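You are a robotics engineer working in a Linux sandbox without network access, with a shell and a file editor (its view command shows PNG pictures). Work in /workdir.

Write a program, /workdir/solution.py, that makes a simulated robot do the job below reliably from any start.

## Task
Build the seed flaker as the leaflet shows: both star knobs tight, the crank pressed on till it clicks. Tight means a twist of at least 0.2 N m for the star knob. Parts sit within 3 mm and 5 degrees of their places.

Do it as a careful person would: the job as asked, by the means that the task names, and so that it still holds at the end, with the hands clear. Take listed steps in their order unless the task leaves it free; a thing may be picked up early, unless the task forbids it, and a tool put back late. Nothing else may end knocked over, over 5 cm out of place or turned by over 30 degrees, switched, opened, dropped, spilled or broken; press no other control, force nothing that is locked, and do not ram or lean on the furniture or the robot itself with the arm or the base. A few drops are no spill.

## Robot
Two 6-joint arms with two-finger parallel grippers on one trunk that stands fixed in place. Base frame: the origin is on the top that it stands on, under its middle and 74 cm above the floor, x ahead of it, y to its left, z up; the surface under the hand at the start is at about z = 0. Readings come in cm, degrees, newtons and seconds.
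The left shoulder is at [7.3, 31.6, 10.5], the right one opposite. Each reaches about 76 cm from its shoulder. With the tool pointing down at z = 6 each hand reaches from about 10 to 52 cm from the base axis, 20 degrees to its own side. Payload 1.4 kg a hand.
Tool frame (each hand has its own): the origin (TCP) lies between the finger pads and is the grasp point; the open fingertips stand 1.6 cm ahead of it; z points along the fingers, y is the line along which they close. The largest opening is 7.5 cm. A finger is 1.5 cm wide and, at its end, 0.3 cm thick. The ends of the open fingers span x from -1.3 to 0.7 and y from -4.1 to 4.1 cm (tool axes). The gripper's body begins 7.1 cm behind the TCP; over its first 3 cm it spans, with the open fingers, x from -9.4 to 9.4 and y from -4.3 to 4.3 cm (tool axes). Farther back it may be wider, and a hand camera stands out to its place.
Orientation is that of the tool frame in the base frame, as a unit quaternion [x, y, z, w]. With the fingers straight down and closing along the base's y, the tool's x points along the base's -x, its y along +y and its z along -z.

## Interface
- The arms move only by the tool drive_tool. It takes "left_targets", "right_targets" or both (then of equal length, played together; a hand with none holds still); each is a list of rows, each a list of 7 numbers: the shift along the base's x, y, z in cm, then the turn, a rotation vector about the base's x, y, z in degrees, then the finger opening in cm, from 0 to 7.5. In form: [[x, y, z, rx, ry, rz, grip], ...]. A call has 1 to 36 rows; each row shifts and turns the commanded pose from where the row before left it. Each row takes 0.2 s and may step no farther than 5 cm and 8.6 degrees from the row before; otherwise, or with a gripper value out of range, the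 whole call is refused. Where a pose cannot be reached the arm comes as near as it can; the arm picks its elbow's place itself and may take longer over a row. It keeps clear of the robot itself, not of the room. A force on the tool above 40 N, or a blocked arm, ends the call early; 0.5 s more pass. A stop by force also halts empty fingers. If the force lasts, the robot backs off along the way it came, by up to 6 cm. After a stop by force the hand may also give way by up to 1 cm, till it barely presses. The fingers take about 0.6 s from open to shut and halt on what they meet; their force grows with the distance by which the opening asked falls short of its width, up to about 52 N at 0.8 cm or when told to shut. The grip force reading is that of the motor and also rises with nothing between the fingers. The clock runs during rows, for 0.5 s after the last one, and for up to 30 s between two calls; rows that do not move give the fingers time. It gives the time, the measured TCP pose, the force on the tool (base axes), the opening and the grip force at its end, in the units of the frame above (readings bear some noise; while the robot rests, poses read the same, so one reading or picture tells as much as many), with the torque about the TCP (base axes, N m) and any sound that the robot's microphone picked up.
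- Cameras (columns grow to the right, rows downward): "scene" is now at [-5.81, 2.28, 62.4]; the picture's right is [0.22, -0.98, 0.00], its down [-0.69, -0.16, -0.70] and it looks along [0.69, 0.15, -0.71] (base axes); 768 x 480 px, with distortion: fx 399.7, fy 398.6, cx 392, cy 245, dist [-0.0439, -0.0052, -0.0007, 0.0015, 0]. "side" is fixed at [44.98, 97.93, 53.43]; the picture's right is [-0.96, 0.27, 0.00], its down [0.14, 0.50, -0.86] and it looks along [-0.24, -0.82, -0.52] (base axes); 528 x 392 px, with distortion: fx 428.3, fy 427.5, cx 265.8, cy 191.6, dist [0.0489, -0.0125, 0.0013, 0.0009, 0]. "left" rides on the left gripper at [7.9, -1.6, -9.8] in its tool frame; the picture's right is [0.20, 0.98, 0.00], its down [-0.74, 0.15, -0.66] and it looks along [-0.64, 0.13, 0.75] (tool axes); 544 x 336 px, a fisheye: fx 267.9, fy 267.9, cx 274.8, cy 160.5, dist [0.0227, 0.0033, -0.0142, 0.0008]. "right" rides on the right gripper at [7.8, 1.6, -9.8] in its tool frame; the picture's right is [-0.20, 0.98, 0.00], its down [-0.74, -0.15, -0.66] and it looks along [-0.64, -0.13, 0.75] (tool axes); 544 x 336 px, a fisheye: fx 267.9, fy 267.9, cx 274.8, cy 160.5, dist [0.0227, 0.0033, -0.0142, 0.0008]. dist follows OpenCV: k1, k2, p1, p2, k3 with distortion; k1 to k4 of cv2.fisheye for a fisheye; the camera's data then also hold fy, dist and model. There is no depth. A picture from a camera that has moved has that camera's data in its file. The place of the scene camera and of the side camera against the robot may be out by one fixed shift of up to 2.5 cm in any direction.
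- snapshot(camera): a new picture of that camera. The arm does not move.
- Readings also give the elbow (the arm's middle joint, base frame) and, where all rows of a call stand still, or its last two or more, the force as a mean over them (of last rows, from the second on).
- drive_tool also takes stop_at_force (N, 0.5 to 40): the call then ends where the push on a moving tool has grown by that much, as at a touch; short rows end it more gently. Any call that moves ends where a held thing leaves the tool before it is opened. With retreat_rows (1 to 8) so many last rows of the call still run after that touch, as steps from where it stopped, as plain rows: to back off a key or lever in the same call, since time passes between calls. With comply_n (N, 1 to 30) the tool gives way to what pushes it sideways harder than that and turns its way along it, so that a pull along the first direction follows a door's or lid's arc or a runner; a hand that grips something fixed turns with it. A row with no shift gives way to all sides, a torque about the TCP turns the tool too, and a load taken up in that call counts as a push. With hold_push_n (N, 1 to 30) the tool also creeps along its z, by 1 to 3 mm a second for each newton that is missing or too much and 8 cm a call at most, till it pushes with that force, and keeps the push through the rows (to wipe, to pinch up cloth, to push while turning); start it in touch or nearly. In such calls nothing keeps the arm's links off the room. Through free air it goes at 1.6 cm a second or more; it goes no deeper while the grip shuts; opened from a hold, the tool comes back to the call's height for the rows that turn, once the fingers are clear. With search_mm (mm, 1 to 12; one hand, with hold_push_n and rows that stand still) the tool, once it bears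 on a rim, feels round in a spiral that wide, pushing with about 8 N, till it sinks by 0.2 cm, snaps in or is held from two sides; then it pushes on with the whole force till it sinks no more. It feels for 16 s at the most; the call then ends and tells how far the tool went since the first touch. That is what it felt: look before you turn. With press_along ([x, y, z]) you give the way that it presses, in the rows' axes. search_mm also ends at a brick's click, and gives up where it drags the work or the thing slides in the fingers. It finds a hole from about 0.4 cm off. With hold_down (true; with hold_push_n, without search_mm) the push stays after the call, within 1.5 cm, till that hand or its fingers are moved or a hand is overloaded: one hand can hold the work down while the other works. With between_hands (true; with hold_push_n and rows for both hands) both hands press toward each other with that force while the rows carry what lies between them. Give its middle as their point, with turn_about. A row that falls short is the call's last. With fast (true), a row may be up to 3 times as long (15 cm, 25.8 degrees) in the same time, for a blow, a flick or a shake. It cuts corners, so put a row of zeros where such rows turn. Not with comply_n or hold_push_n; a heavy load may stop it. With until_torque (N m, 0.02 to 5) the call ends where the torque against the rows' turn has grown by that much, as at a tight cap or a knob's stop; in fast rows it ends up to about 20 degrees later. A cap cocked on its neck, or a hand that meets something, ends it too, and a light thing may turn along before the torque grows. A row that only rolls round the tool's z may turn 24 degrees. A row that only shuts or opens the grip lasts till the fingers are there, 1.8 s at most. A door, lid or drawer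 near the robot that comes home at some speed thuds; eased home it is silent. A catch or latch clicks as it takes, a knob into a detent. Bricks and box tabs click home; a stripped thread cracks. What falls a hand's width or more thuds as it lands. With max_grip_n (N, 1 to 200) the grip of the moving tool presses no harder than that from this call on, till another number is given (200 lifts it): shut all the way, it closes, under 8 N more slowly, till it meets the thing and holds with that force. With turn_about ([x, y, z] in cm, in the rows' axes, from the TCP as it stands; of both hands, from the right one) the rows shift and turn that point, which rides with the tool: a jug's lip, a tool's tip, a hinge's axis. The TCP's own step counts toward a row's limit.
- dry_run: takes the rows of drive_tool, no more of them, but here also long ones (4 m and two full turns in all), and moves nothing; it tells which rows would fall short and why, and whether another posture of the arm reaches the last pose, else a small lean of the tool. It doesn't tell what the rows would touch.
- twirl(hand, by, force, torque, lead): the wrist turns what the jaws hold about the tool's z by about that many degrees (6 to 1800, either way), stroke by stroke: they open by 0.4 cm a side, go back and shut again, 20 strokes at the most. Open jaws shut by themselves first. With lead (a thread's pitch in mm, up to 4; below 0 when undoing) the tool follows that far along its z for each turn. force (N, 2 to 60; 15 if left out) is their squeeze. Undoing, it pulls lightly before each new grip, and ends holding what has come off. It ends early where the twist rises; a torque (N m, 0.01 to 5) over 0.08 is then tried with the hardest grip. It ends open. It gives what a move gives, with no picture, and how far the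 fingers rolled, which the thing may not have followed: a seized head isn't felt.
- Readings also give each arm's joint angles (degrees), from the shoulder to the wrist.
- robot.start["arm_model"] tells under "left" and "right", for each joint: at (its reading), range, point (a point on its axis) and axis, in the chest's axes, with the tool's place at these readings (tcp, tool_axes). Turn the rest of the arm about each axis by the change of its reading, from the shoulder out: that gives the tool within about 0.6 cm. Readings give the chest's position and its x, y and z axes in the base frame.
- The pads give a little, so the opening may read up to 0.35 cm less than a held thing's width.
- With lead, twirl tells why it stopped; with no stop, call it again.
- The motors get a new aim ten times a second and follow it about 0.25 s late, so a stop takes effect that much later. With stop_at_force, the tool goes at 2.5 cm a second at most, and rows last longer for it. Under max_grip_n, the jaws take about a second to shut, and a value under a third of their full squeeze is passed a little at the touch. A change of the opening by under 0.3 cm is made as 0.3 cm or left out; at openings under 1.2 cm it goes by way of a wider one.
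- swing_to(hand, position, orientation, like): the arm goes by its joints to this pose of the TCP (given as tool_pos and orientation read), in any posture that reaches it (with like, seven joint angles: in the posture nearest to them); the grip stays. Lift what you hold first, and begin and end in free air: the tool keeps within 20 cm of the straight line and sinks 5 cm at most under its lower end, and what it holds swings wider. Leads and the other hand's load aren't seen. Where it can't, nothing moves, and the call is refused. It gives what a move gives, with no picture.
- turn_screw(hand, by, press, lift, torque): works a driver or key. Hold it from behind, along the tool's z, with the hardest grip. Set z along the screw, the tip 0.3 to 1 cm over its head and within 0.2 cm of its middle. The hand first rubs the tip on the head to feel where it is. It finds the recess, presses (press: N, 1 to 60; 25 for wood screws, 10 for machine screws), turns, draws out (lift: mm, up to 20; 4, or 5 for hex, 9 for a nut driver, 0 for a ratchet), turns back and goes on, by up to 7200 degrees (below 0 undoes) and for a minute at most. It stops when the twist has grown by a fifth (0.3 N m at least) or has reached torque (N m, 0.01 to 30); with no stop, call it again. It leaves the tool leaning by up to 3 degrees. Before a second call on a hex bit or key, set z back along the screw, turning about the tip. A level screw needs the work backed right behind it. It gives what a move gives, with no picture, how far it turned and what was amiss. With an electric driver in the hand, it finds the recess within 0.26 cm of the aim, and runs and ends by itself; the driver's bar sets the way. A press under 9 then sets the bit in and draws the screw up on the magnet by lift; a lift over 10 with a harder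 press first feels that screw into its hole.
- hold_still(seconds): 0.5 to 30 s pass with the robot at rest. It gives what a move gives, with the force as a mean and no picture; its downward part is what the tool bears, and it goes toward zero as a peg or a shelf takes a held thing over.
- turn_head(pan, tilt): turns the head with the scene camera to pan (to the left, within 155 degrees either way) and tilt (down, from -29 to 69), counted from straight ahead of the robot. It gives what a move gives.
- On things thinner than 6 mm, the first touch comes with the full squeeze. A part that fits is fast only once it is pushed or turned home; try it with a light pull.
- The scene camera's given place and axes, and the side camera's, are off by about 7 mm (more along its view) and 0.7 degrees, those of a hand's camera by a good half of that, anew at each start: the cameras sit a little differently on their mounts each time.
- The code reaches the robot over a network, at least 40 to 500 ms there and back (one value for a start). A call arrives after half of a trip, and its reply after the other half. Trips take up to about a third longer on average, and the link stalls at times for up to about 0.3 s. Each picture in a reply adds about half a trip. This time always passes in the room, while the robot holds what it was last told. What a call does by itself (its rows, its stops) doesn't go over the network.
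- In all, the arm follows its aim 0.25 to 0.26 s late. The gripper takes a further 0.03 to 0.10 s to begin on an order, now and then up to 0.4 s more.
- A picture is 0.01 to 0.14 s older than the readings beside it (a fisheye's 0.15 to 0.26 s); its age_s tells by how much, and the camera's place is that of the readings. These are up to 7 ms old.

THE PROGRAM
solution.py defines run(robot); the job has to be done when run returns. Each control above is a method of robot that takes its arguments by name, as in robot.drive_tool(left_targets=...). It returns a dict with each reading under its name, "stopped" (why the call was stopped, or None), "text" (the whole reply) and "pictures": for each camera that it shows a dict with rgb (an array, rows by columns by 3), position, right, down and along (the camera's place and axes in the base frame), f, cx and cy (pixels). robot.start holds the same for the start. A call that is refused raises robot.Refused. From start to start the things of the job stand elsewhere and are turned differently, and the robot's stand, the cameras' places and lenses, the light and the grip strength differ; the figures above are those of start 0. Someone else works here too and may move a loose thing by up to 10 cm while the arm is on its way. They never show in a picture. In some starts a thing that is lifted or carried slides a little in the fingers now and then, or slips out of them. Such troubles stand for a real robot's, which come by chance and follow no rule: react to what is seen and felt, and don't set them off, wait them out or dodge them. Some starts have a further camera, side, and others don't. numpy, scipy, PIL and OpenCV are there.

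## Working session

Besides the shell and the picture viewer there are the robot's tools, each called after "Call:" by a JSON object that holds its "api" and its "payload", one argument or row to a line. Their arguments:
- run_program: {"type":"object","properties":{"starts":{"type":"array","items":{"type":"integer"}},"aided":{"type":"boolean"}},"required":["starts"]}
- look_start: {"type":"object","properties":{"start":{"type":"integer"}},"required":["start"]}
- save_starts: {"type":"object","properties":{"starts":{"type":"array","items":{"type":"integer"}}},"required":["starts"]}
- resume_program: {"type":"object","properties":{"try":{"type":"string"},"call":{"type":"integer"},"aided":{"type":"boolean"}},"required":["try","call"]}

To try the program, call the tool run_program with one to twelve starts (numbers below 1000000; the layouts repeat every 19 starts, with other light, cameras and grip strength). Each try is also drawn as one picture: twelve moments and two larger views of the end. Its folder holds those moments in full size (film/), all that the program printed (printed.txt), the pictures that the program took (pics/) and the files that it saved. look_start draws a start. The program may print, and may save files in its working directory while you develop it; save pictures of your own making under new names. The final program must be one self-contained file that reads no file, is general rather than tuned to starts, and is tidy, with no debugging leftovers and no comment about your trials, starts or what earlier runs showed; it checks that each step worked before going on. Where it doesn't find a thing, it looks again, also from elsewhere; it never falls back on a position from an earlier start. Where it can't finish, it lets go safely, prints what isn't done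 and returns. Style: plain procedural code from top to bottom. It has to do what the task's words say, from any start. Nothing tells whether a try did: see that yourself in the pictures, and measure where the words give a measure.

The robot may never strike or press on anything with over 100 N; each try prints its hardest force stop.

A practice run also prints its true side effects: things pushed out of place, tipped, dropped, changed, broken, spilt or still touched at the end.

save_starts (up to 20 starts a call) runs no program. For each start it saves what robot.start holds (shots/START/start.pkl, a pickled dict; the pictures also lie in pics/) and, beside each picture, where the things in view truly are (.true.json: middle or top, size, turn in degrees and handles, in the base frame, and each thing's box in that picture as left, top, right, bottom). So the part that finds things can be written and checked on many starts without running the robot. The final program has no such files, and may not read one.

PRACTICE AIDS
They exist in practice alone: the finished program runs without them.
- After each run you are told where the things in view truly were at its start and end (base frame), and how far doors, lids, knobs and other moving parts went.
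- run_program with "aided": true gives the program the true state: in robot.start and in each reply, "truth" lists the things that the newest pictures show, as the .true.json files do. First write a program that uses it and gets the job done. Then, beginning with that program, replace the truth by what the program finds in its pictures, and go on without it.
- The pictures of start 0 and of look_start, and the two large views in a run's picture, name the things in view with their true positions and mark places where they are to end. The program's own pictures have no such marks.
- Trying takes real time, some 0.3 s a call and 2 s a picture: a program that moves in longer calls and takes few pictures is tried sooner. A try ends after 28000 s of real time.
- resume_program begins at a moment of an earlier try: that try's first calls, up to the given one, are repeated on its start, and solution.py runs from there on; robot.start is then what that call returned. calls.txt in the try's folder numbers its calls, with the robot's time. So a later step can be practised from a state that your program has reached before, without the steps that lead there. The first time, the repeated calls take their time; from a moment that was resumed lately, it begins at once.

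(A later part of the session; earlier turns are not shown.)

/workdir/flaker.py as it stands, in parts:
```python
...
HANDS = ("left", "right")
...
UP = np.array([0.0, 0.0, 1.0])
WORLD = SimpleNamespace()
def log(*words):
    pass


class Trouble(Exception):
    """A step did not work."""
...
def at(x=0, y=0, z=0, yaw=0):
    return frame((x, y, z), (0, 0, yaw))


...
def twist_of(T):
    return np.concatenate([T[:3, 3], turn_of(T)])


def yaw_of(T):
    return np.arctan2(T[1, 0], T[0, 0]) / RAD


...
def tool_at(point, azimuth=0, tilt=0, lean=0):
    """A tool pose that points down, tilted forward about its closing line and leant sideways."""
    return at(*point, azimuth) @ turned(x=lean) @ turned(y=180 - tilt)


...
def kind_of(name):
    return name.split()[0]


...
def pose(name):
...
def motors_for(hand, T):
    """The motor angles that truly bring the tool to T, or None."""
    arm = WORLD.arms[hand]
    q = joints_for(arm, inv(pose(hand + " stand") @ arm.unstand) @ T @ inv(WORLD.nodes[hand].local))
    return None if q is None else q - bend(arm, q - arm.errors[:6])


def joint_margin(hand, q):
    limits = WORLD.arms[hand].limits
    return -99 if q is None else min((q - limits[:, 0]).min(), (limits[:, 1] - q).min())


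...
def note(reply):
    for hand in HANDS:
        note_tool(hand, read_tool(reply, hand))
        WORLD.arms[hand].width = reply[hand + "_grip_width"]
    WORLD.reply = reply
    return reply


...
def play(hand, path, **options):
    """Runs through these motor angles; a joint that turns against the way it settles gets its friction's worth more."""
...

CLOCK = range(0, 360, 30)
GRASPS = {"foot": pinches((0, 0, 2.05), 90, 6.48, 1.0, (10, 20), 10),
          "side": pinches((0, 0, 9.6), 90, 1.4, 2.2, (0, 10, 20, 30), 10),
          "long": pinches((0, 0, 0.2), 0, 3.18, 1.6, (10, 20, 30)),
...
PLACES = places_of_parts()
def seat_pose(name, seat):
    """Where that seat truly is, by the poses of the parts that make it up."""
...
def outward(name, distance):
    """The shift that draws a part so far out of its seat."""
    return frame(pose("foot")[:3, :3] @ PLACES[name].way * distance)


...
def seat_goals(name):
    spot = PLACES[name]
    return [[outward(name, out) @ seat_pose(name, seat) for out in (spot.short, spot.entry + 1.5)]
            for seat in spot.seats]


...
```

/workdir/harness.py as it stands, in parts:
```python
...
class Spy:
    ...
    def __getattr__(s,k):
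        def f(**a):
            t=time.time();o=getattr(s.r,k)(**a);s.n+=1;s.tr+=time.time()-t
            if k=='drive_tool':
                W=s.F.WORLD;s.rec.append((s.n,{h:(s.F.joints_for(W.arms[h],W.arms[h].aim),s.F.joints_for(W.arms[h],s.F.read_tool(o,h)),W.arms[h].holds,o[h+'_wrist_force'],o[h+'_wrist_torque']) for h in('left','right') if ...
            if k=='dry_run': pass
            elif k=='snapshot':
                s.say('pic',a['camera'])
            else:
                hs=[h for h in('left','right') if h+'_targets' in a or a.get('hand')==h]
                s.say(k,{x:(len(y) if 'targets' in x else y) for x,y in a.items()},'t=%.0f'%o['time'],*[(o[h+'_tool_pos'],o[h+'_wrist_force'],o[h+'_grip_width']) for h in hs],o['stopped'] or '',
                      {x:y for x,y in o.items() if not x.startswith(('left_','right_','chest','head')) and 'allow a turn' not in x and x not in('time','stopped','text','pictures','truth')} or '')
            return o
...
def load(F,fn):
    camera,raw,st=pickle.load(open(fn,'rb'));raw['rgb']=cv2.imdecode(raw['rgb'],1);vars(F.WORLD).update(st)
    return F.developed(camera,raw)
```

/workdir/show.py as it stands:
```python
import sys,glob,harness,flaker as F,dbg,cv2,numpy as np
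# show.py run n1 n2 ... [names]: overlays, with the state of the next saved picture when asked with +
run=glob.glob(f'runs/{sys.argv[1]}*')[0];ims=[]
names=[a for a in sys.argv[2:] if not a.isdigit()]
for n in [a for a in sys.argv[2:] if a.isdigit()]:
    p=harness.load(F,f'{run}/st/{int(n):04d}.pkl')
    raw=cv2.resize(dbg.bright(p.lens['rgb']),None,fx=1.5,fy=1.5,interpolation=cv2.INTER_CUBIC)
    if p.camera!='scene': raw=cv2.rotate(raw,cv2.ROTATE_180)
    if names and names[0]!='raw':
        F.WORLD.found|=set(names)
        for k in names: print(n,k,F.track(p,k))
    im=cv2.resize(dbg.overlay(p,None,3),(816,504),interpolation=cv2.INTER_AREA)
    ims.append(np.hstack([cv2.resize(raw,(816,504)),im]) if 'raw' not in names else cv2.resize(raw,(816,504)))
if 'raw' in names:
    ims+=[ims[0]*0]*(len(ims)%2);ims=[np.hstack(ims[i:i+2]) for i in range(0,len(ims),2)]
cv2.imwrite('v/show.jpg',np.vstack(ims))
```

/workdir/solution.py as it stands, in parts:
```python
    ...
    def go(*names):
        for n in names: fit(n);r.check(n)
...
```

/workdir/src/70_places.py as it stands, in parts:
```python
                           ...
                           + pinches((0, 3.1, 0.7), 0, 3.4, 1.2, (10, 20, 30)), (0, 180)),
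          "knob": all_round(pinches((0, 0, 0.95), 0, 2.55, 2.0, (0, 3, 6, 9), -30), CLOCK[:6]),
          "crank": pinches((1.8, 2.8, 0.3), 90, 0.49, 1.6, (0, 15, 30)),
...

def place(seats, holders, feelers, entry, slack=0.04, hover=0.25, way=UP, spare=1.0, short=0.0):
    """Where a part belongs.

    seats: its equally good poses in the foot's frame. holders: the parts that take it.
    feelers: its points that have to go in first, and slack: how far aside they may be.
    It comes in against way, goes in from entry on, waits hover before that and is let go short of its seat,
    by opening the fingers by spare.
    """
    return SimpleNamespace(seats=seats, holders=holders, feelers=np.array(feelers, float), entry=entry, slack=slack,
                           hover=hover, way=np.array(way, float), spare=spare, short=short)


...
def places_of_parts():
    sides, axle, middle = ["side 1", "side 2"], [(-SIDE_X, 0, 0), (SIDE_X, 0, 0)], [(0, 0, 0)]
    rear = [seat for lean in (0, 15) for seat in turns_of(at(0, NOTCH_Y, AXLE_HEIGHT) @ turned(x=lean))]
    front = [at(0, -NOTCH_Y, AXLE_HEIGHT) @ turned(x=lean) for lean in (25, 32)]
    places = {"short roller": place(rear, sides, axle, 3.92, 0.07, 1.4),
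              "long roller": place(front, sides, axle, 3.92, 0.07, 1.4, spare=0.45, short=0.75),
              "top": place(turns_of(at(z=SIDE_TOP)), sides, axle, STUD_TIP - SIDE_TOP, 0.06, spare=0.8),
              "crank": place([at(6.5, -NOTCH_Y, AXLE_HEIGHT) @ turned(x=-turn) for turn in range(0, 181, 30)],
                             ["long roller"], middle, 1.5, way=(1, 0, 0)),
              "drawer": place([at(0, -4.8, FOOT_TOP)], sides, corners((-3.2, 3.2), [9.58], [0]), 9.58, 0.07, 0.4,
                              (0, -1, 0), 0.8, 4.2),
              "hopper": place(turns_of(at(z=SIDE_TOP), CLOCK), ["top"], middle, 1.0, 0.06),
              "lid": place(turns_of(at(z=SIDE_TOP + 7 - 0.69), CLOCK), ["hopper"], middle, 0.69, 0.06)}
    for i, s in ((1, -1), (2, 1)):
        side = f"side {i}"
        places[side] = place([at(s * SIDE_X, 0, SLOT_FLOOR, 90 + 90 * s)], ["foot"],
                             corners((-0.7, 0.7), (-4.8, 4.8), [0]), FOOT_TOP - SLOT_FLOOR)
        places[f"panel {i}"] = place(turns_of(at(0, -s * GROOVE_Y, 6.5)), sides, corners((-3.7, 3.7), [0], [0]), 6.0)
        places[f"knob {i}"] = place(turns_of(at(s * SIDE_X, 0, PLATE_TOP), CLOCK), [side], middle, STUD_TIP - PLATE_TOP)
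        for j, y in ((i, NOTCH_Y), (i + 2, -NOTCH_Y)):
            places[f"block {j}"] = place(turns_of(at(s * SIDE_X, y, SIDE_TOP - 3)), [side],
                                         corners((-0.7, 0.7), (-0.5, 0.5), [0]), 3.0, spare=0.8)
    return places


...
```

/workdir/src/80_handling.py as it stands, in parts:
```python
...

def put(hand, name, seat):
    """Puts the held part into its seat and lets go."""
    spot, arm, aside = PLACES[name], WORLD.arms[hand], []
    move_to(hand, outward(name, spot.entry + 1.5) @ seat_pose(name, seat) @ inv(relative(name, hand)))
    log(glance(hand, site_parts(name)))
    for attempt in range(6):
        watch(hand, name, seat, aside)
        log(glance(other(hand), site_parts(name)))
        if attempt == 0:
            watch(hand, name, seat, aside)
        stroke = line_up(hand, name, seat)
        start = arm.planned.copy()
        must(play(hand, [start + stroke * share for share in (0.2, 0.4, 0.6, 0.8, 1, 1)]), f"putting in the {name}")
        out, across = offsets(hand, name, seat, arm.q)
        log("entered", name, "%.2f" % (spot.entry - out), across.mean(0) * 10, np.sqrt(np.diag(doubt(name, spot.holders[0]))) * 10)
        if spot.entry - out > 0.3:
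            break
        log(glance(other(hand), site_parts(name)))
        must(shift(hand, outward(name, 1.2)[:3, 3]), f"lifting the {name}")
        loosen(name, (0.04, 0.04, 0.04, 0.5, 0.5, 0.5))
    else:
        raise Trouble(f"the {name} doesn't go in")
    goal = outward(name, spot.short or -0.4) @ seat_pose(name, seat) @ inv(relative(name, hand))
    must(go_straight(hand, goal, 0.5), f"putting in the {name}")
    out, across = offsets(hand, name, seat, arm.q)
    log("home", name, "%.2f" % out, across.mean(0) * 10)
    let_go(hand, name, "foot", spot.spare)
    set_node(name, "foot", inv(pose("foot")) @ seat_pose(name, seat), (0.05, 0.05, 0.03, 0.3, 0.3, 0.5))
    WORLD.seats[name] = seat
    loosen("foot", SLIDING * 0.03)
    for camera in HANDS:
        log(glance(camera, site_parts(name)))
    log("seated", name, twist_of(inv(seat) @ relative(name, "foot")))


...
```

```bash
cd /workdir && cat > t9.py <<'E'
import harness,flaker as F,numpy as np,pickle,glob
from flaker import *
harness.load(F,'runs/020_start0/st/0308.pkl')
print(WORLD.arms['left'].errors,WORLD.arms['right'].errors)
for k in('knob 1','knob 2'):
  S=seat_pose(k,PLACES[k].seats[0]);print(k,S[:3,3])
  for h in HANDS:
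   for az in range(-180,180,30):
    out=[]
    for z in (.95,1.7,3.2):
      q=motors_for(h,tool_at(S[:3,3]+z*UP,az)@at(z=-1));out.append(None if q is None else q.round(0))
    if out[0] is not None and joint_margin(h,out[0])>-8:print(h,az,out[0],out[1][3],out[2][3])
E
python3 t9.py
```

```text
[-1.71  0.01 -0.22  2.67 -4.17  1.87  0.01 -0.02  0.24] [ 0.9   0.34  0.2   0.    1.69 -1.32  0.01  0.04  0.2 ]
knob 1 [29.89 19.93 13.48]
left -150 [  37.  -11.  108.   81.   94. -117.] 83.0 86.0
left -120 [ 38.  -6. 104.  80.  94. -86.] 82.0 85.0
left -90 [ 36.  -1.  99.  80.  94. -58.] 82.0 85.0
left -60 [ 32.   2.  96.  80.  94. -31.] 82.0 85.0
left -30 [28.  4. 94. 80. 94. -6.] 82.0 85.0
left 0 [23.  3. 95. 80. 94. 19.] 82.0 85.0
left 30 [19. -0. 98. 80. 94. 45.] 82.0 85.0
left 60 [ 16.  -5. 102.  80.  94.  73.] 82.0 85.0
left 90 [ 16. -10. 107.  81.  94. 103.] 82.0 86.0
knob 2 [31.25 11.97 13.55]
left -150 [  48.    2.   95.   80.   94. -105.] 82.0 85.0
left -120 [ 48.   7.  90.  81.  94. -75.] 82.0 86.0
left -90 [ 46.  12.  84.  81.  94. -47.] 83.0 87.0
left -60 [ 43.  15.  81.  82.  94. -21.] 84.0 88.0
left -30 [39. 16. 80. 82. 94.  5.] 84.0 88.0
left 0 [35. 14. 82. 82. 94. 31.] 84.0 87.0
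left 30 [32. 10. 87. 81. 94. 58.] 83.0 86.0
left 60 [31.  5. 93. 80. 94. 87.] 82.0 86.0
left 90 [ 32.  -0.  98.  80.  94. 119.] 82.0 85.0
```

```bash
cd /workdir && python3 - <<'E'
s=open('src/80_handling.py').read()
s=s.replace('''def put(hand, name, seat):
    """Puts the held part into its seat and lets go."""
    spot, arm, aside''','''def enter(hand, name, seat):
    """Brings the held part to its place and starts it in."""
    spot, arm, aside''')
s=s.replace('''        if spot.entry - out > 0.3:
            break
''','''        if spot.entry - out > spot.bite:
            return
''')
s=s.replace('''    else:
        raise Trouble(f"the {name} doesn't go in")
    goal =''','''    raise Trouble(f"the {name} doesn't go in")


def put(hand, name, seat):
    """Puts the held part into its seat and lets go."""
    spot, arm = PLACES[name], WORLD.arms[hand]
    enter(hand, name, seat)
    goal =''')
open('src/80_handling.py','w').write(s)
s=open('src/70_places.py').read()
s=s.replace("spare=1.0, short=0.0):","spare=1.0, short=0.0, bite=0.3):").replace("spare=spare, short=short)","spare=spare, short=short, bite=bite)")
s=s.replace("[side], middle, STUD_TIP - PLATE_TOP)","[side], middle, STUD_TIP - PLATE_TOP, bite=-0.3)")
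s=s.replace("(0, 3, 6, 9), -30)","(0, 3, 6, 9), -30)")
open('src/70_places.py','w').write(s)
E
./mk 020 top "
        F.GRASPS['knob']=all_round(pinches((0, 0, 0.95), 0, 2.55, 2.0, (2,), 0), CLOCK[:6])
        h,i=fetch('knob 1',seat_goals('knob 1'));print(h,i);r.check('got')
        enter(h,'knob 1',PLACES['knob 1'].seats[i]);r.check('on')
        for c in HANDS: log(glance(c,site_parts('knob 1')))
        print(relative('knob 1','foot'))
        o=note(r.twirl(hand=h,by=360,lead=1.0,torque=0.3));print(o['text'])
        hand_over('knob 1','foot');loosen('knob 1',(.05,.05,.2,1,1,1))
        for c in HANDS: log(glance(c,site_parts('knob 1')))
        print(relative('knob 1','foot'))
"
```

```text
runs/020_start0 308
```

Call:
{"api": "resume_program", "payload": {
  "try": "020_start0",
  "call": 308
}}

```text
start 0: the program ran to its end; ended at 724 s after 0 calls; force stops 0; side effects: none; picture: runs/021_start0/film.png
truly, at the start (base frame, cm): flaker foot middle [40.7, 20.4, 1.3], turned 85.0 degrees; flaker side middle [44.5, 45.5, 7.0], turned -90.0 degrees; guard panel middle [42.0, 55.2, 3.4], turned -90.0 degrees; bearing block middle [33.0, 44.0, 1.9], turned -90.0 degrees; bearing block middle [27.0, 44.0, 1.9], turned -90.0 degrees; flaker side middle [44.5, 39.0, 7.0], turned 90.0 degrees; guard panel middle [47.5, 55.2, 3.4], turned -90.0 degrees; bearing block middle [33.0, 38.2, 1.9], turned -90.0 degrees; bearing block middle [27.0, 38.2, 1.9], turned -90.0 degrees; long roller middle [26.5, -4.4, 2.0], turned 0.0 degrees; short roller middle [33.2, -3.0, 2.0], turned 0.0 degrees; flaker top middle [30.5, 54.5, 1.9], turned -90.0 degrees; seed hopper middle [49.7, -21.7, 3.9], turned -171.0 degrees; hopper lid middle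 [34.8, -22.0, 2.1], turned -90.0 degrees; flake drawer middle [44.4, -11.0, 2.2], turned -90.0 degrees; star knob middle [26.0, -17.5, 1.2], turned -90.0 degrees
truly, at the end (base frame, cm): flaker foot middle [29.2, 16.0, 1.3], turned -81.0 degrees; flaker side middle [28.6, 20.0, 7.6], turned -81.0 degrees; guard panel middle [33.1, 16.7, 9.4], turned 99.0 degrees; bearing block middle [28.2, 11.8, 10.9], turned -81.0 degrees; bearing block middle [26.9, 19.7, 10.9], turned -81.0 degrees; flaker side middle [29.9, 12.1, 7.6], turned 99.0 degrees; guard panel middle [25.4, 15.5, 9.4], turned 99.0 degrees; bearing block middle [31.5, 12.3, 10.9], turned -81.0 degrees; bearing block middle [30.2, 20.2, 10.9], turned -81.0 degrees; long roller middle [27.9, 14.4, 9.0], turned -171.0 degrees; short roller middle [30.8, 16.2, 9.0], turned -171.0 degrees; flaker top middle [29.3, 16.1, 13.0], turned -81.0 degrees; seed hopper middle [49.7, -21.7, 3.9], turned -171.0 degrees; hopper lid middle [34.8, -22.0, 2.1], turned -90.0 degrees; flake drawer middle [44.4, -11.0, 2.2], turned -90.0 degrees; star knob middle [26.0, -17.5, 1.2], turned -90.0 degrees
Traceback (most recent call last):
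  File "solution.py", line 11, in run
    h,i=fetch('knob 1',seat_goals('knob 1'));print(h,i);r.check('got')
        ~~~~~^^^^^^^^^^^^^^^^^^^^^^^^^^^^^^^
line 1702, in fetch
    raise Trouble(f"no hand can bring the {name} to its place")
flaker.Trouble: no hand can bring the knob 1 to its place
```

```bash
cd /workdir && ./lg 021
```

```text
(no output)
```

```bash
cd /workdir && python3 - <<'E'
s=open('src/70_places.py').read()
s=s.replace("(0, 3, 6, 9), -30)","(10, 16), 10)")
s=s.replace('''    return [[outward(name, out) @ seat_pose(name, seat) for out in (spot.short, spot.entry + 1.5)]
            for seat in spot.seats]''','''    goals = [[outward(name, out) @ seat_pose(name, seat) for out in (spot.short, spot.entry + 1.5)]
             for seat in spot.seats]
    return [goal + [goal[0] @ at(yaw=-STROKE)] for goal in goals] if kind_of(name) == "knob" else goals''')
s=s.replace("CLOCK = range(0, 360, 30)\n","CLOCK = range(0, 360, 30)\nSTROKE = 110\n")
open('src/70_places.py','w').write(s)
E
cat > exp.py <<'E'
from flaker import *
import flaker as F
def rep(h,tag,S):
    o=WORLD.reply
    F.log(tag,twist_of(inv(S)@pose(h)@WORLD.hold)[:3],'yaw %.0f'%yaw_of(inv(S)@pose(h)@WORLD.hold),o[h+'_wrist_force'],o[h+'_wrist_torque'],o[h+'_grip_width'],'lag',WORLD.arms[h].q-WORLD.arms[h].planned)
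def swivel(h,S,z,a,b,**o):
    path=[motors_for(h,S@at(z=z,yaw=y)@inv(WORLD.hold)) for y in np.linspace(a,b,int(abs(a-b)/7)+2)]
    return play(h,path+path[-1:],**o)
E
./mk 020 top "
        import exp
        h,i=fetch('knob 1',seat_goals('knob 1'));print(h,i);r.check('got')
        enter(h,'knob 1',PLACES['knob 1'].seats[i]);r.check('on')
        for c in HANDS: log(glance(c,site_parts('knob 1')))
        S=seat_pose('knob 1',PLACES['knob 1'].seats[i]);WORLD.hold=relative('knob 1',h);exp.rep(h,'on',S)
        for a in (0,-22,-44,-66,-88):
            exp.swivel(h,S,0.2,a,a-22);exp.rep(h,'turned',S)
        for c in HANDS: log(glance(c,site_parts('knob 1')))
        r.check('turned')
"
```

```text
runs/020_start0 308
```

Call:
{"api": "resume_program", "payload": {
  "try": "020_start0",
  "call": 308
}}

```text
start 0: the program ran to its end; ended at 820 s after 40 calls; force stops 0; side effects: fl knob0 is still touched; picture: runs/022_start0/film.png
truly, at the start (base frame, cm): flaker foot middle [40.7, 20.4, 1.3], turned 85.0 degrees; flaker side middle [44.5, 45.5, 7.0], turned -90.0 degrees; guard panel middle [42.0, 55.2, 3.4], turned -90.0 degrees; bearing block middle [33.0, 44.0, 1.9], turned -90.0 degrees; bearing block middle [27.0, 44.0, 1.9], turned -90.0 degrees; flaker side middle [44.5, 39.0, 7.0], turned 90.0 degrees; guard panel middle [47.5, 55.2, 3.4], turned -90.0 degrees; bearing block middle [33.0, 38.2, 1.9], turned -90.0 degrees; bearing block middle [27.0, 38.2, 1.9], turned -90.0 degrees; long roller middle [26.5, -4.4, 2.0], turned 0.0 degrees; short roller middle [33.2, -3.0, 2.0], turned 0.0 degrees; flaker top middle [30.5, 54.5, 1.9], turned -90.0 degrees; seed hopper middle [49.7, -21.7, 3.9], turned -171.0 degrees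; hopper lid middle [34.8, -22.0, 2.1], turned -90.0 degrees; flake drawer middle [44.4, -11.0, 2.2], turned -90.0 degrees; star knob middle [26.0, -17.5, 1.2], turned -90.0 degrees
truly, at the end (base frame, cm): flaker foot middle [29.2, 16.0, 1.3], turned -81.0 degrees; flaker side middle [28.5, 20.0, 7.6], turned -81.0 degrees; guard panel middle [33.0, 16.6, 9.5], turned 100.0 degrees; bearing block middle [28.2, 11.8, 10.9], turned -80.0 degrees; bearing block middle [26.8, 19.7, 11.0], turned -80.0 degrees; flaker side middle [29.9, 12.1, 7.6], turned 99.0 degrees; guard panel middle [25.3, 15.4, 9.4], turned 100.0 degrees; bearing block middle [31.5, 12.3, 10.9], turned -80.0 degrees; bearing block middle [30.1, 20.2, 11.0], turned -80.0 degrees; long roller middle [27.8, 14.4, 9.0], turned -171.0 degrees; short roller middle [30.8, 16.2, 9.0], turned -172.0 degrees; flaker top middle [29.2, 16.0, 13.0], turned -80.0 degrees; seed hopper middle [49.7, -21.7, 3.9], turned -171.0 degrees; hopper lid middle [34.8, -22.0, 2.1], turned -90.0 degrees; flake drawer middle [44.4, -11.0, 2.2], turned -90.0 degrees; star knob middle [28.4, 20.0, 14.9], turned -130.0 degrees
left 5
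```

```bash
cd /workdir && ./lg 022
```

```text
309 r23} t=730 ([25.7, -17.34, 4.98], [-1.2, -0.1, 0.7], 6.1) 
310 pic right |knob 1 q0.76 c0.93 s2 a31 
310 over knob 1 [ 0.01 -0.06 -0.24 0.92 -0.09 0.09]
311 r8} t=732 ([25.77, -17.23, 2.47], [-0.2, 0.9, 1.5], 4.6) 
312 r1} t=734 ([25.75, -17.24, 2.42], [-0.4, -0.1, 2.4], 2.51) 
312 at knob 1 [-0.12 -0.02 -0.21 0. -0.27 -0.3 ] 2.51
313 r5} t=735 ([25.64, -17.39, 5.68], [0.0, 0.0, -1.4], 2.51) 
314 l36} t=743 ([3.99, 72.09, 18.52], [1.3, 0.1, 0.6], 4.62) 
315 l7} t=745 ([-12.31, 69.76, 17.64], [2.5, -3.4, -1.8], 4.62) 
316 r18} t=750 ([17.89, 0.67, 4.1], [-0.6, 0.3, 1.6], 2.51) 
317 pic right |knob 1 q0.72 c0.67 s1 a25 |knob 1 wide q0.74 c0.71 s9 a24 
318 r9} t=752 ([17.95, 0.7, 2.97], [0.7, 0.6, 1.6], 2.51) 
319 r6} t=754 ([17.82, 0.74, 2.19], [-0.1, -1.0, 4.0], 2.51) 
319 set down knob 1 [-0.13 0.09 -0.01 -0.1 0.32 0.37]
320 r1} t=755 ([17.83, 0.76, 1.97], [0.0, 0.5, 3.9], 4.2) 
321 r5} t=757 ([17.65, 0.59, 4.92], [-0.7, -0.7, -2.1], 4.2) 
322 r20} t=762 ([24.95, -36.89, 19.95], [1.7, -0.2, 0.9], 4.2) 
323 l36} t=770 ([37.05, 0.42, 21.6], [1.5, -1.3, 2.2], 6.0) 
324 l22} t=775 ([18.48, -0.73, 4.71], [-0.3, -0.8, 1.7], 6.0) 
325 pic left |knob 1 q0.75 c0.96 s0 a31 
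325 over knob 1 [ 0.05 0.02 -0.08 0.25 0.17 0.09]
326 l8} t=777 ([18.37, -0.76, 2.24], [-0.1, -0.4, 1.3], 4.5) 
327 l1} t=779 ([18.37, -0.71, 2.16], [0.0, 0.0, 2.7], 2.53) 
327 at knob 1 [ 0.03 -0.03 -0.1 0.27 0.31 0.08] 2.53
328 l5} t=780 ([18.29, -0.5, 5.09], [0.1, 0.1, -1.1], 2.53) 
328 CHECK got
329 l25} t=786 ([28.83, 19.79, 17.54], [-1.2, 0.0, 1.2], 2.53) 
330 pic left |top q0.85 c0.83 s2 a45 |side 1 q0.82 c0.80 s1 a7 |knob 1 q0.76 c0.82 s0 a24 
331 r28} t=793 ([33.81, 3.52, 24.39], [-2.4, -4.0, -4.1], 7.5) 
332 pic right |foot q0.91 c0.96 s0 a11 |side 2 q0.72 c0.84 s1 a15 |side 2 wide q0.80 c0.86 s0 a13 |top q0.89 c0.94 s2 a34 |knob 1 q0.41 c0.60 s1 a5 BAD
333 r21} t=800 ([15.31, 4.34, 23.82], [1.3, 1.6, 2.4], 7.5) 
334 l9} t=802 ([28.75, 19.74, 16.49], [0.0, -0.4, 0.7], 2.53) 
335 pic left |top q0.88 c0.86 s2 a43 |side 1 q0.69 c0.92 s1 a6 |side 2 q0.68 c0.60 s1 a7 |side 2 wide q0.86 c0.60 s0 a7 |knob 1 q0.70 c0.82 s0 a24 |knob 1 wide q0.75 c0.72 s4 a24 
336 pic right |side 2 q0.78 c0.92 s4 a11 |top q0.88 c0.95 s1 a34 |side 1 q0.85 c0.87 s1 a9 |knob 1 q0.55 c0.59 s0 a6 |knob 1 wide q0.51 c0.66 s0 a6 BAD
336 line knob 1 0.23 [1.52 0.35 0. ] [1.52 0.96 0.89] [1. 1. 1. 1. 1. 1.]
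337 l9} t=805 ([28.66, 19.9, 16.43], [-0.9, -0.1, 1.5], 2.53) 
337 line knob 1 0.21 [-0.45 -0.12 0. ] [0.45 0.32 0.24] [ True True True True True True]
338 l9} t=808 ([28.71, 19.88, 16.46], [-0.2, -0.1, 1.3], 2.53) 
338 line knob 1 0.24 [-0.03 0.37 0. ] [0.37 0.37 0.27] [False True True True False False]
339 l6} t=810 ([28.81, 19.78, 15.99], [-2.5, 0.6, 3.4], 2.53) 
339 entered knob 1 0.21 [0.71 0.61 0. ] [0.42 0.4 0.49 4.91 5.55 7.38]
339 CHECK on
340 pic left |top q0.89 c0.81 s3 a43 |side 1 q0.74 c0.92 s1 a6 |side 2 q0.74 c0.60 s0 a7 |knob 1 q0.77 c0.83 s0 a24 
341 pic right |side 2 q0.72 c0.92 s1 a12 |side 2 wide q0.81 c0.92 s1 a13 |top q0.85 c0.96 s1 a34 |side 1 q0.89 c0.87 s0 a8 |knob 1 q0.37 c0.65 s0 a6 BAD |knob 1 wide q0.56 c0.76 s0 a6 
341 on [-0.1 0.09 0.74] yaw -0 [-2.5, 0.6, 3.4] [-0.03, -0.24, -0.01] 2.53 lag [-0.07 -0.98 -0.07 -0.02 -0.29 -0.42]
342 l6} t=812 ([28.78, 19.78, 16.07], [0.9, -0.6, 4.6], 2.53) 
342 turned [-0.12 0.1 0.78] yaw -22 [0.9, -0.6, 4.6] [-0.03, 0.32, 0.05] 2.53 lag [ 0.06 -0.65 -0.79 0.84 -0.23 0.32]
343 l6} t=814 ([28.84, 19.73, 16.11], [1.9, 0.8, 5.0], 2.53) 
343 turned [-0.16 0.07 0.77] yaw -44 [1.9, 0.8, 5.0] [-0.1, 0.31, 0.07] 2.53 lag [ 0.14 -0.49 -0.89 0.83 -0.21 0.39]
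344 l6} t=816 ([28.87, 19.72, 16.16], [2.6, -0.2, 6.8], 2.53) 
344 turned [-0.17 0.1 0.76] yaw -66 [2.6, -0.2, 6.8] [-0.08, 0.43, 0.06] 2.53 lag [ 0.15 -0.79 -0.61 0.57 -0.32 0.14]
345 l6} t=818 ([28.93, 19.73, 16.21], [2.7, -1.1, 5.7], 2.53) 
345 turned [-0.15 0.12 0.77] yaw -88 [2.7, -1.1, 5.7] [-0.05, 0.52, 0.12] 2.53 lag [ 0.04 -0.79 -0.64 0.6 -0.37 0.38]
346 l6} t=819 ([28.95, 19.7, 16.24], [1.2, -0.5, 6.2], 2.53) 
346 turned [-0.15 0.17 0.77] yaw -110 [1.2, -0.5, 6.2] [0.0, 0.49, 0.04] 2.53 lag [ 0.17 -0.87 -0.57 0.64 -0.26 0.25]
347 pic left |top q0.85 c0.96 s4 a25 |foot q0.78 c0.96 s2 a9 |side 1 q0.56 c0.98 s4 a13 |side 1 wide q0.79 c0.98 s1 a11 |knob 1 q0.69 c0.88 s1 a27 |knob 1 wide q0.81 c0.88 s1 a21 
348 pic right |side 2 q0.74 c0.92 s0 a12 |top q0.79 c0.86 s2 a34 |side 1 q0.85 c0.74 s1 a9 |knob 1 q0.59 c0.39 s0 a6 
348 CHECK turned
```

```bash
cd /workdir && python3 show.py 022 341 347 348
```

```text
(no output)
```

View /workdir/v/show.jpg

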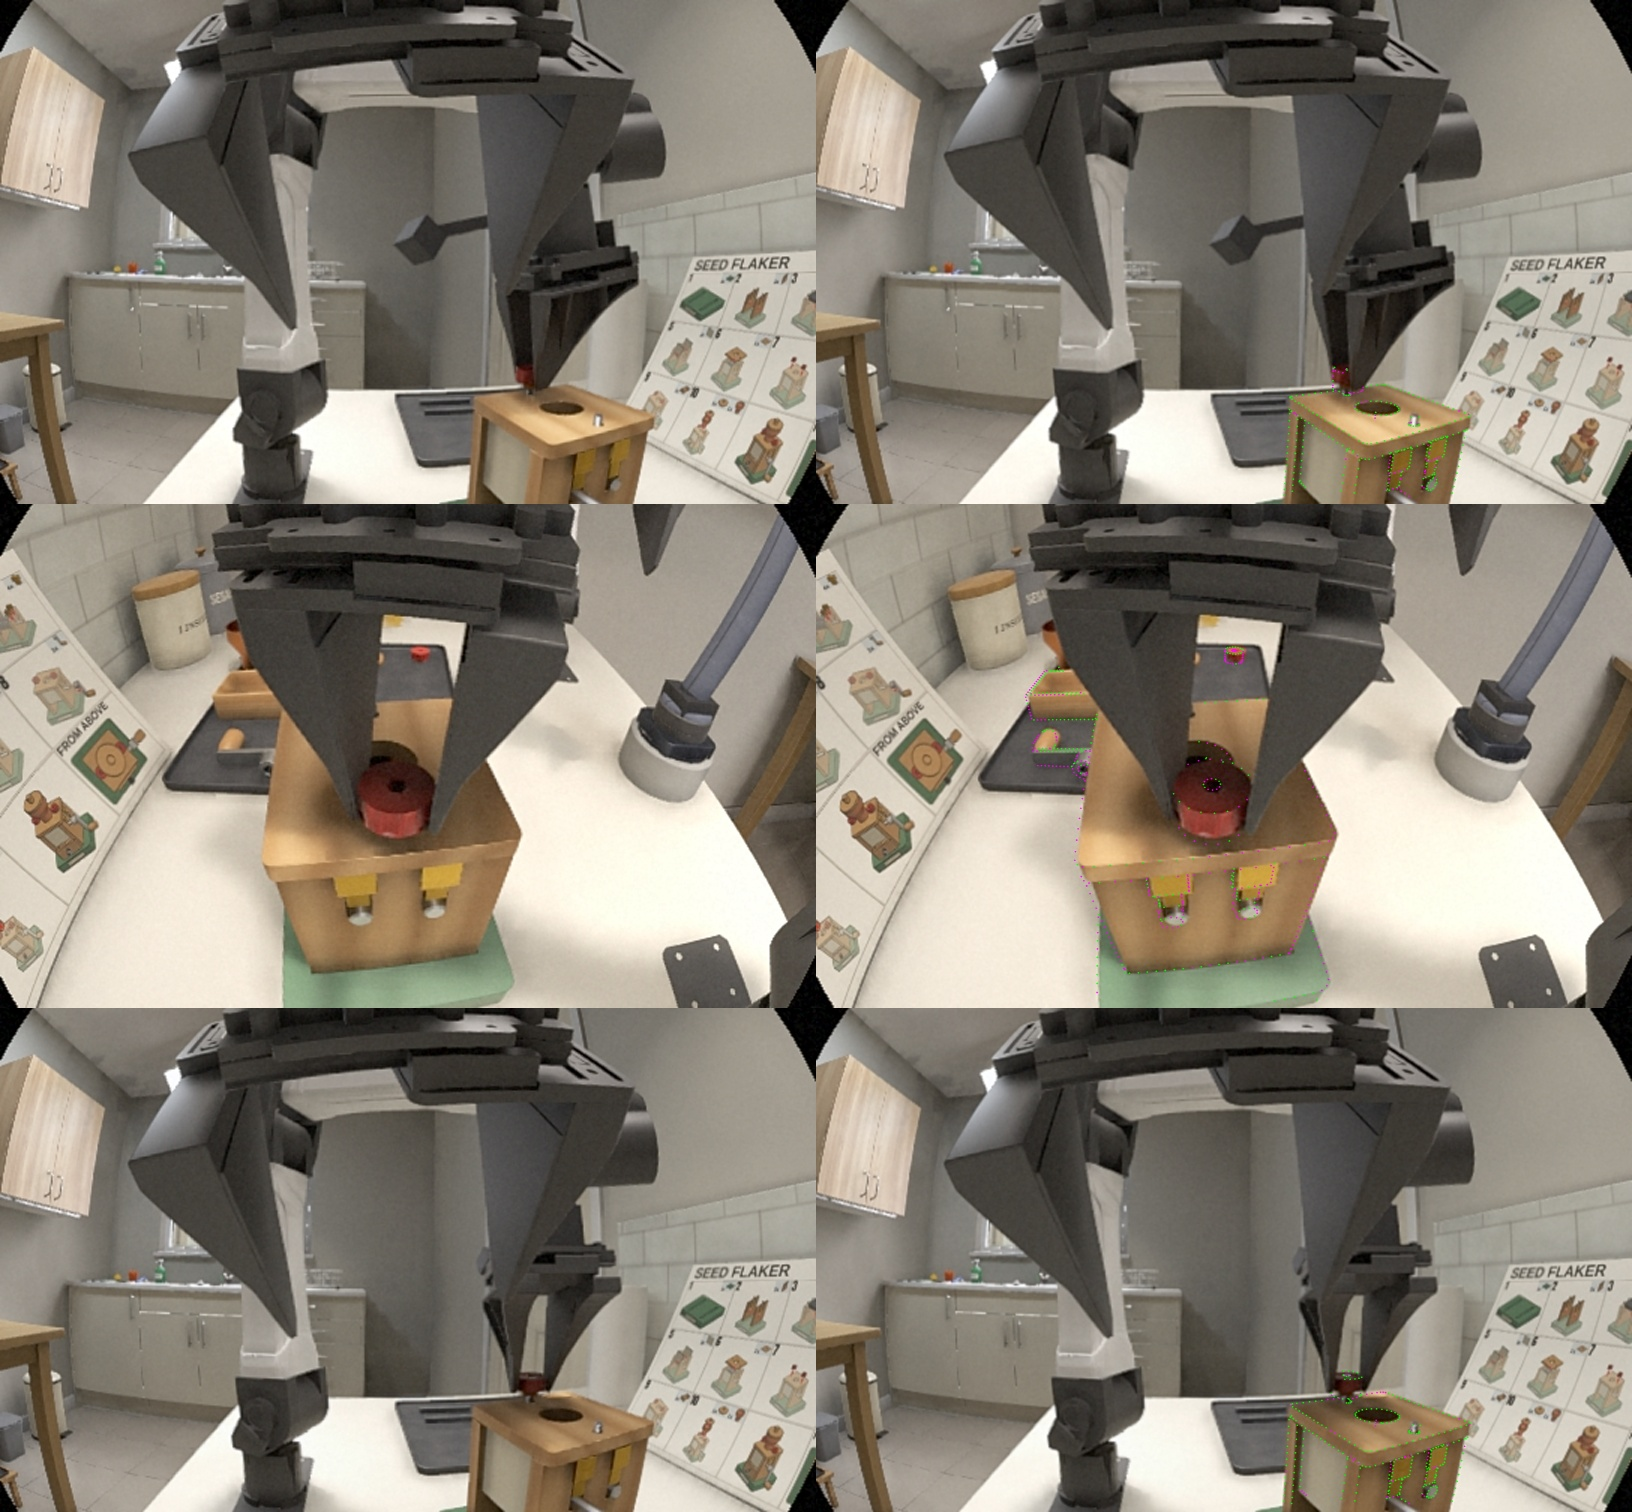

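```bash
cd /workdir && ./mk 022 turned "
        import exp
        h='left';S=seat_pose('knob 1',PLACES['knob 1'].seats[5]);WORLD.hold=inv(F.GRASPS['knob'][0].T)
        WORLD.hold=relative('knob 1',h);arm=WORLD.arms[h];z=0.7
        for k in range(8):
            set_grip(h,3.6);hand_over('knob 1','foot');arm.holds=None
            exp.swivel(h,S,z,-110,0);exp.rep(h,'back',S)
            loosen('knob 1',(.05,.05,.1,1,1,1));log(glance(h,site_parts('knob 1')));print(k,twist_of(inv(S)@pose('knob 1')))
            set_grip(h,0);exp.rep(h,'shut',S)
            exp.swivel(h,S,z-.2,0,-110,until_torque=0.25);exp.rep(h,'turned',S)
            z=(inv(S)@pose('knob 1'))[2,3]
        r.check('eight')
"
```

```text
runs/022_start0 348
```

Call:
{"api": "resume_program", "payload": {
  "try": "022_start0",
  "call": 348
}}

```text
start 0: the program ran to its end; ended at 914 s after 40 calls; force stops 0; side effects: fl knob0 is still touched; picture: runs/023_start0/film.png
truly, at the start (base frame, cm): flaker foot middle [40.7, 20.4, 1.3], turned 85.0 degrees; flaker side middle [44.5, 45.5, 7.0], turned -90.0 degrees; guard panel middle [42.0, 55.2, 3.4], turned -90.0 degrees; bearing block middle [33.0, 44.0, 1.9], turned -90.0 degrees; bearing block middle [27.0, 44.0, 1.9], turned -90.0 degrees; flaker side middle [44.5, 39.0, 7.0], turned 90.0 degrees; guard panel middle [47.5, 55.2, 3.4], turned -90.0 degrees; bearing block middle [33.0, 38.2, 1.9], turned -90.0 degrees; bearing block middle [27.0, 38.2, 1.9], turned -90.0 degrees; long roller middle [26.5, -4.4, 2.0], turned 0.0 degrees; short roller middle [33.2, -3.0, 2.0], turned 0.0 degrees; flaker top middle [30.5, 54.5, 1.9], turned -90.0 degrees; seed hopper middle [49.7, -21.7, 3.9], turned -171.0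 degrees; hopper lid middle [34.8, -22.0, 2.1], turned -90.0 degrees; flake drawer middle [44.4, -11.0, 2.2], turned -90.0 degrees; star knob middle [26.0, -17.5, 1.2], turned -90.0 degrees
truly, at the end (base frame, cm): flaker foot middle [29.2, 16.0, 1.3], turned -81.0 degrees; flaker side middle [28.5, 20.0, 7.6], turned -81.0 degrees; guard panel middle [33.1, 16.6, 9.4], turned 100.0 degrees; bearing block middle [28.2, 11.7, 10.9], turned -81.0 degrees; bearing block middle [26.9, 19.7, 11.0], turned -81.0 degrees; flaker side middle [29.9, 12.0, 7.6], turned 99.0 degrees; guard panel middle [25.4, 15.4, 9.4], turned 100.0 degrees; bearing block middle [31.5, 12.3, 10.9], turned -80.0 degrees; bearing block middle [30.1, 20.2, 11.0], turned -81.0 degrees; long roller middle [27.8, 14.3, 9.0], turned -170.0 degrees; short roller middle [30.8, 16.2, 9.0], turned -170.0 degrees; flaker top middle [29.2, 16.0, 13.0], turned -81.0 degrees; seed hopper middle [49.7, -21.7, 3.9], turned -171.0 degrees; hopper lid middle [34.8, -22.0, 2.1], turned -90.0 degrees; flake drawer middle [44.4, -11.0, 2.2], turned -90.0 degrees; star knob middle [28.5, 19.9, 14.6], turned 79.0 degrees
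0 [  -0.02    0.01    0.48   -0.14    0.55 -110.25]
1 [  -0.04   -0.      0.45   -0.8     1.36 -110.22]
2 [  -0.02    0.01    0.41   -0.47    1.53 -110.17]
3 [   0.02   -0.04    0.35   -1.1     1.34 -110.16]
4 [  -0.     -0.05    0.33   -1.27    1.19 -110.15]
5 [  -0.03   -0.03    0.31   -1.51    1.13 -110.14]
6 [  -0.05   -0.01    0.31   -2.09    1.04 -110.11]
7 [  -0.05   -0.02    0.26   -2.41    1.1  -110.09]
```

```bash
cd /workdir && ./lg 023 | grep -v ' l[0-9]*} '
```

```text
350 back [0.02 0.03 0.74] yaw -0 [1.1, -0.8, 1.1] [-0.02, -0.02, -0.03] 3.63 lag [ 0.07 0.04 -0.04 0.23 0.21 -0.23]
351 pic left |top q0.87 c0.77 s3 a42 |side 1 q0.79 c0.90 s0 a6 |side 2 q0.54 c0.60 s0 a7 BAD |side 2 wide q0.55 c0.60 s0 a5 BAD |knob 1 q0.80 c0.96 s29 a34 
352 shut [0.03 0.01 0.74] yaw -0 [-0.1, -1.3, 0.1] [0.0, -0.02, -0.02] 2.53 lag [ 0. 0.01 -0.01 0.23 0.21 -0.19]
353 l18, 'until_torque': 0.25} t=832 ([29.06, 19.71, 16.35], [-1.7, 0.4, 0.3], 2.53) 
353 turned [ 0. -0.07 0.65] yaw -109 [-1.7, 0.4, 0.3] [-0.08, 0.05, 0.04] 2.53 lag [ 0.02 -0.33 -0.02 -0.24 0.07 0.55]
355 back [0.05 0.13 0.47] yaw -0 [-0.6, -0.2, -1.3] [-0.04, -0.01, -0.03] 3.63 lag [-0.12 -0.1 0.1 0.15 -0.13 -0.4 ]
356 pic left |top q0.89 c0.81 s3 a42 |side 1 q0.69 c0.93 s0 a6 |side 2 q0.54 c0.60 s1 a7 BAD |side 2 wide q0.84 c0.60 s0 a7 |knob 1 q0.77 c0.91 s1 a34 
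357 shut [0.02 0.11 0.46] yaw -0 [-0.4, -0.4, 0.0] [0.05, -0.04, 0.0] 2.51 lag [-0. -0.04 0.03 0.18 0.15 -0.31]
358 l18, 'until_torque': 0.25} t=844 ([29.08, 19.7, 16.12], [-0.6, 2.0, 0.7], 2.51) 
358 turned [ 0.02 -0.08 0.41] yaw -109 [-0.6, 2.0, 0.7] [-0.13, -0.04, 0.06] 2.51 lag [ 0.24 -0.29 -0. -0.22 0.48 0.66]
360 back [0.09 0.17 0.48] yaw 0 [0.6, -0.2, -0.3] [0.0, -0.01, 0.01] 3.61 lag [-0.09 -0.07 -0.02 0.39 0.11 -0.04]
361 pic left |top q0.87 c0.89 s1 a43 |side 1 q0.61 c0.93 s0 a6 |side 2 q0.83 c0.60 s0 a6 |knob 1 q0.79 c0.86 s0 a33 
362 shut [0.01 0.17 0.47] yaw 0 [0.4, -0.6, 0.2] [0.02, 0.01, -0.01] 2.51 lag [-0.02 -0.02 -0.08 0.43 0.14 0.15]
363 l18, 'until_torque': 0.25} t=856 ([29.14, 19.77, 16.11], [-2.0, 2.0, -0.5], 2.51) 
363 turned [ 0.11 -0.12 0.4 ] yaw -110 [-2.0, 2.0, -0.5] [-0.1, -0.08, 0.08] 2.51 lag [ 0.06 -0.38 0.06 -0.3 0.52 0.31]
365 back [0.01 0.05 0.41] yaw -0 [-0.1, -0.2, -0.8] [-0.05, -0.05, -0.04] 3.59 lag [ 0.12 -0.04 0.04 0.05 0.13 -0.2 ]
366 pic left |top q0.90 c0.82 s1 a43 |side 1 q0.52 c0.93 s0 a6 BAD |side 2 q0.72 c0.60 s0 a6 |knob 1 q0.76 c0.86 s1 a33 
367 shut [-0.01 0.11 0.39] yaw 0 [-0.5, 0.2, -0.4] [-0.01, -0.05, -0.03] 2.49 lag [ 0.09 -0.09 0.08 0.09 0.15 0.12]
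368 l18, 'until_torque': 0.25} t=868 ([29.04, 19.75, 16.07], [0.5, 0.9, 2.0], 2.49) 
368 turned [ 0.05 -0.04 0.36] yaw -110 [0.5, 0.9, 2.0] [-0.09, 0.32, 0.05] 2.49 lag [ 0.03 -0.62 0.24 -0.41 0.34 0.44]
370 back [-0.01 0.11 0.35] yaw -0 [-0.2, -0.1, -0.9] [-0.09, -0.03, -0.03] 3.59 lag [ 0.19 -0.02 0.02 0.23 0.2 0.01]
371 pic left |top q0.90 c0.91 s2 a43 |side 1 q0.52 c0.93 s0 a6 BAD |side 2 q0.77 c0.60 s0 a6 |knob 1 q0.79 c0.82 s0 a33 
372 shut [0. 0.09 0.32] yaw -0 [-0.9, -1.0, 0.2] [-0.02, -0.05, -0.03] 2.49 lag [ 0.18 0. 0. 0.23 0.2 -0. ]
373 l18, 'until_torque': 0.25} t=880 ([29.05, 19.72, 15.99], [-0.1, 2.2, 2.9], 2.49) 
373 turned [ 0.01 -0.06 0.29] yaw -109 [-0.1, 2.2, 2.9] [-0.16, 0.34, 0.09] 2.49 lag [ 0.09 -0.38 0.1 -0.37 0.19 0.63]
375 back [-0.01 0.18 0.28] yaw -0 [-2.4, 0.9, -3.6] [-0.06, -0.03, -0.01] 3.59 lag [0.25 0. 0.11 0.3 0.27 0.17]
376 pic left |top q0.88 c0.89 s4 a43 |side 1 q0.70 c0.93 s0 a6 |side 2 q0.72 c0.60 s0 a6 |knob 1 q0.79 c0.96 s0 a33 
377 shut [-0.03 0.1 0.3 ] yaw 0 [0.0, 0.4, 0.7] [0.0, -0.04, -0.08] 2.49 lag [ 0.29 -0.14 0.21 0.27 0.36 0.43]
378 l18, 'until_torque': 0.25} t=892 ([29.06, 19.82, 15.96], [0.4, 1.0, 1.4], 2.49) 
378 turned [ 0.11 -0.03 0.25] yaw -110 [0.4, 1.0, 1.4] [-0.15, 0.23, 0.04] 2.49 lag [ 0.26 -0.75 0.38 -0.51 0.45 0.6 ]
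380 back [0.03 0.12 0.27] yaw 0 [-0.3, -0.3, -0.1] [-0.04, -0.01, -0.06] 3.59 lag [-0.16 -0.23 0.28 -0.03 -0.15 -0.1 ]
381 pic left |top q0.87 c0.89 s1 a44 |side 1 q0.66 c0.93 s0 a6 |side 2 q0.75 c0.60 s0 a6 |knob 1 q0.75 c0.94 s0 a33 
382 shut [-0. 0.12 0.25] yaw -0 [-0.4, -0.7, -0.4] [0.02, -0.06, -0.02] 2.49 lag [-0.14 -0.22 0.27 -0.03 -0.14 -0.08]
383 l18, 'until_torque': 0.25} t=903 ([29.02, 19.75, 15.92], [-1.7, 3.4, -0.2], 2.49) 
383 turned [ 0.03 -0.01 0.22] yaw -109 [-1.7, 3.4, -0.2] [-0.07, 0.21, 0.08] 2.49 lag [ 0.05 -0.42 0.18 -0.28 0.21 0.62]
385 back [0.04 0.18 0.28] yaw -0 [0.0, -0.6, -0.7] [-0.02, 0.0, 0.01] 3.57 lag [ 0.11 -0.18 0.23 0.16 0.18 -0.2 ]
386 pic left |top q0.89 c0.90 s1 a44 |side 1 q0.79 c0.93 s0 a6 |side 2 q0.70 c0.60 s0 a6 |side 2 wide q0.77 c0.60 s0 a5 |knob 1 q0.75 c0.92 s0 a33 
387 shut [0.03 0.18 0.31] yaw -0 [-2.0, -1.1, -0.9] [0.04, -0.06, -0.04] 2.49 lag [-0.03 -0.25 0.24 0.17 0.08 0.01]
388 l18, 'until_torque': 0.25} t=914 ([29.07, 19.8, 15.94], [-1.3, 1.1, 0.5], 2.49) 
388 turned [ 0.1 -0.05 0.23] yaw -109 [-1.3, 1.1, 0.5] [-0.11, 0.21, 0.06] 2.49 lag [ 0.02 -0.54 0.18 -0.33 0.38 0.44]
388 CHECK eight
```

```bash
cd /workdir && ./mk 023 eight "
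        import exp
        h='left';S=seat_pose('knob 1',PLACES['knob 1'].seats[5]);arm=WORLD.arms[h];z=0.24
        for k in range(16):
            set_grip(h,3.6)
            exp.swivel(h,S,z,yaw_of(inv(S)@pose(h)@WORLD.hold),0)
            set_grip(h,0);r.check('k%d'%k)
            st=exp.swivel(h,S,z-.1,0,-110,until_torque=0.25);exp.rep(h,'turned',S)
            z=max(0,z-.03)
            if st: print(WORLD.reply['text']);break
        r.check('stop')
        y=yaw_of(inv(S)@pose(h)@WORLD.hold)
        for d in range(0,40,3):
            exp.swivel(h,S,0,y-d,y-d-3);exp.rep(h,'more %d'%d,S)
"
```

```text
runs/023_start0 388
```

Call:
{"api": "resume_program", "payload": {
  "try": "023_start0",
  "call": 388
}}

```text
start 0: the program ran to its end; ended at 1058 s after 62 calls; force stops 0; side effects: fl knob0 is still touched; picture: runs/024_start0/film.png
truly, at the start (base frame, cm): flaker foot middle [40.7, 20.4, 1.3], turned 85.0 degrees; flaker side middle [44.5, 45.5, 7.0], turned -90.0 degrees; guard panel middle [42.0, 55.2, 3.4], turned -90.0 degrees; bearing block middle [33.0, 44.0, 1.9], turned -90.0 degrees; bearing block middle [27.0, 44.0, 1.9], turned -90.0 degrees; flaker side middle [44.5, 39.0, 7.0], turned 90.0 degrees; guard panel middle [47.5, 55.2, 3.4], turned -90.0 degrees; bearing block middle [33.0, 38.2, 1.9], turned -90.0 degrees; bearing block middle [27.0, 38.2, 1.9], turned -90.0 degrees; long roller middle [26.5, -4.4, 2.0], turned 0.0 degrees; short roller middle [33.2, -3.0, 2.0], turned 0.0 degrees; flaker top middle [30.5, 54.5, 1.9], turned -90.0 degrees; seed hopper middle [49.7, -21.7, 3.9], turned -171.0 degrees; hopper lid middle [34.8, -22.0, 2.1], turned -90.0 degrees; flake drawer middle [44.4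, -11.0, 2.2], turned -90.0 degrees; star knob middle [26.0, -17.5, 1.2], turned -90.0 degrees
truly, at the end (base frame, cm): flaker foot middle [29.2, 16.0, 1.3], turned -81.0 degrees; flaker side middle [28.6, 20.0, 7.6], turned -81.0 degrees; guard panel middle [33.1, 16.6, 9.4], turned 100.0 degrees; bearing block middle [28.2, 11.8, 10.9], turned -81.0 degrees; bearing block middle [27.0, 19.8, 10.9], turned -81.0 degrees; flaker side middle [29.9, 12.1, 7.6], turned 99.0 degrees; guard panel middle [25.4, 15.4, 9.4], turned 99.0 degrees; bearing block middle [31.5, 12.3, 10.9], turned -81.0 degrees; bearing block middle [30.2, 20.2, 10.9], turned -81.0 degrees; long roller middle [27.9, 14.3, 9.0], turned -171.0 degrees; short roller middle [30.8, 16.2, 9.0], turned -171.0 degrees; flaker top middle [29.2, 16.0, 13.0], turned -81.0 degrees; seed hopper middle [49.7, -21.7, 3.9], turned -171.0 degrees; hopper lid middle [34.8, -22.0, 2.1], turned -90.0 degrees; flake drawer middle [44.4, -11.0, 2.2], turned -90.0 degrees; star knob middle [28.6, 20.0, 14.3], turned -71.0 degrees
time: 1040.8
left_tool_pos: [28.26, 19.84, 15.59]
left_orientation: [0.021, 0.992, 0.025, 0.119]
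left_wrist_force: [-0.1, 0.3, 1.1]
left_wrist_torque: [0.06, 0.0, -0.23]
left_grip_width: 2.56
left_grip_force: 51.7
left_joint angles: [26.2, -7.2, 0.0, 103.4, 72.5, 98.3, 22.9]
left_elbow: [4.81, 30.6, 36.69]
right_tool_pos: [15.17, 4.27, 23.85]
right_orientation: [0.654, -0.615, -0.265, -0.352]
right_wrist_force: [0.4, 0.2, -0.5]
right_wrist_torque: [-0.01, 0.03, -0.02]
right_grip_width: 7.5
right_grip_force: 0.1
right_joint angles: [73.1, -16.0, 0.0, 105.6, 38.6, 81.6, -16.3]
right_elbow: [4.5, -35.0, 35.89]
left joints allow a turn about the tool's z of: [150.0, -90.0]
chest position: [-0.01, 0.01, 10.51]
chest axes: [[1.0, 0.0, 0.0], [0.0, 1.0, 0.0], [0.0, 0.0, 1.0]]
head pan, tilt: [20.1, 54.1]
stopped in row 4 (left hand): the torque grew by the amount asked; the commanded pose is now the measured one
```

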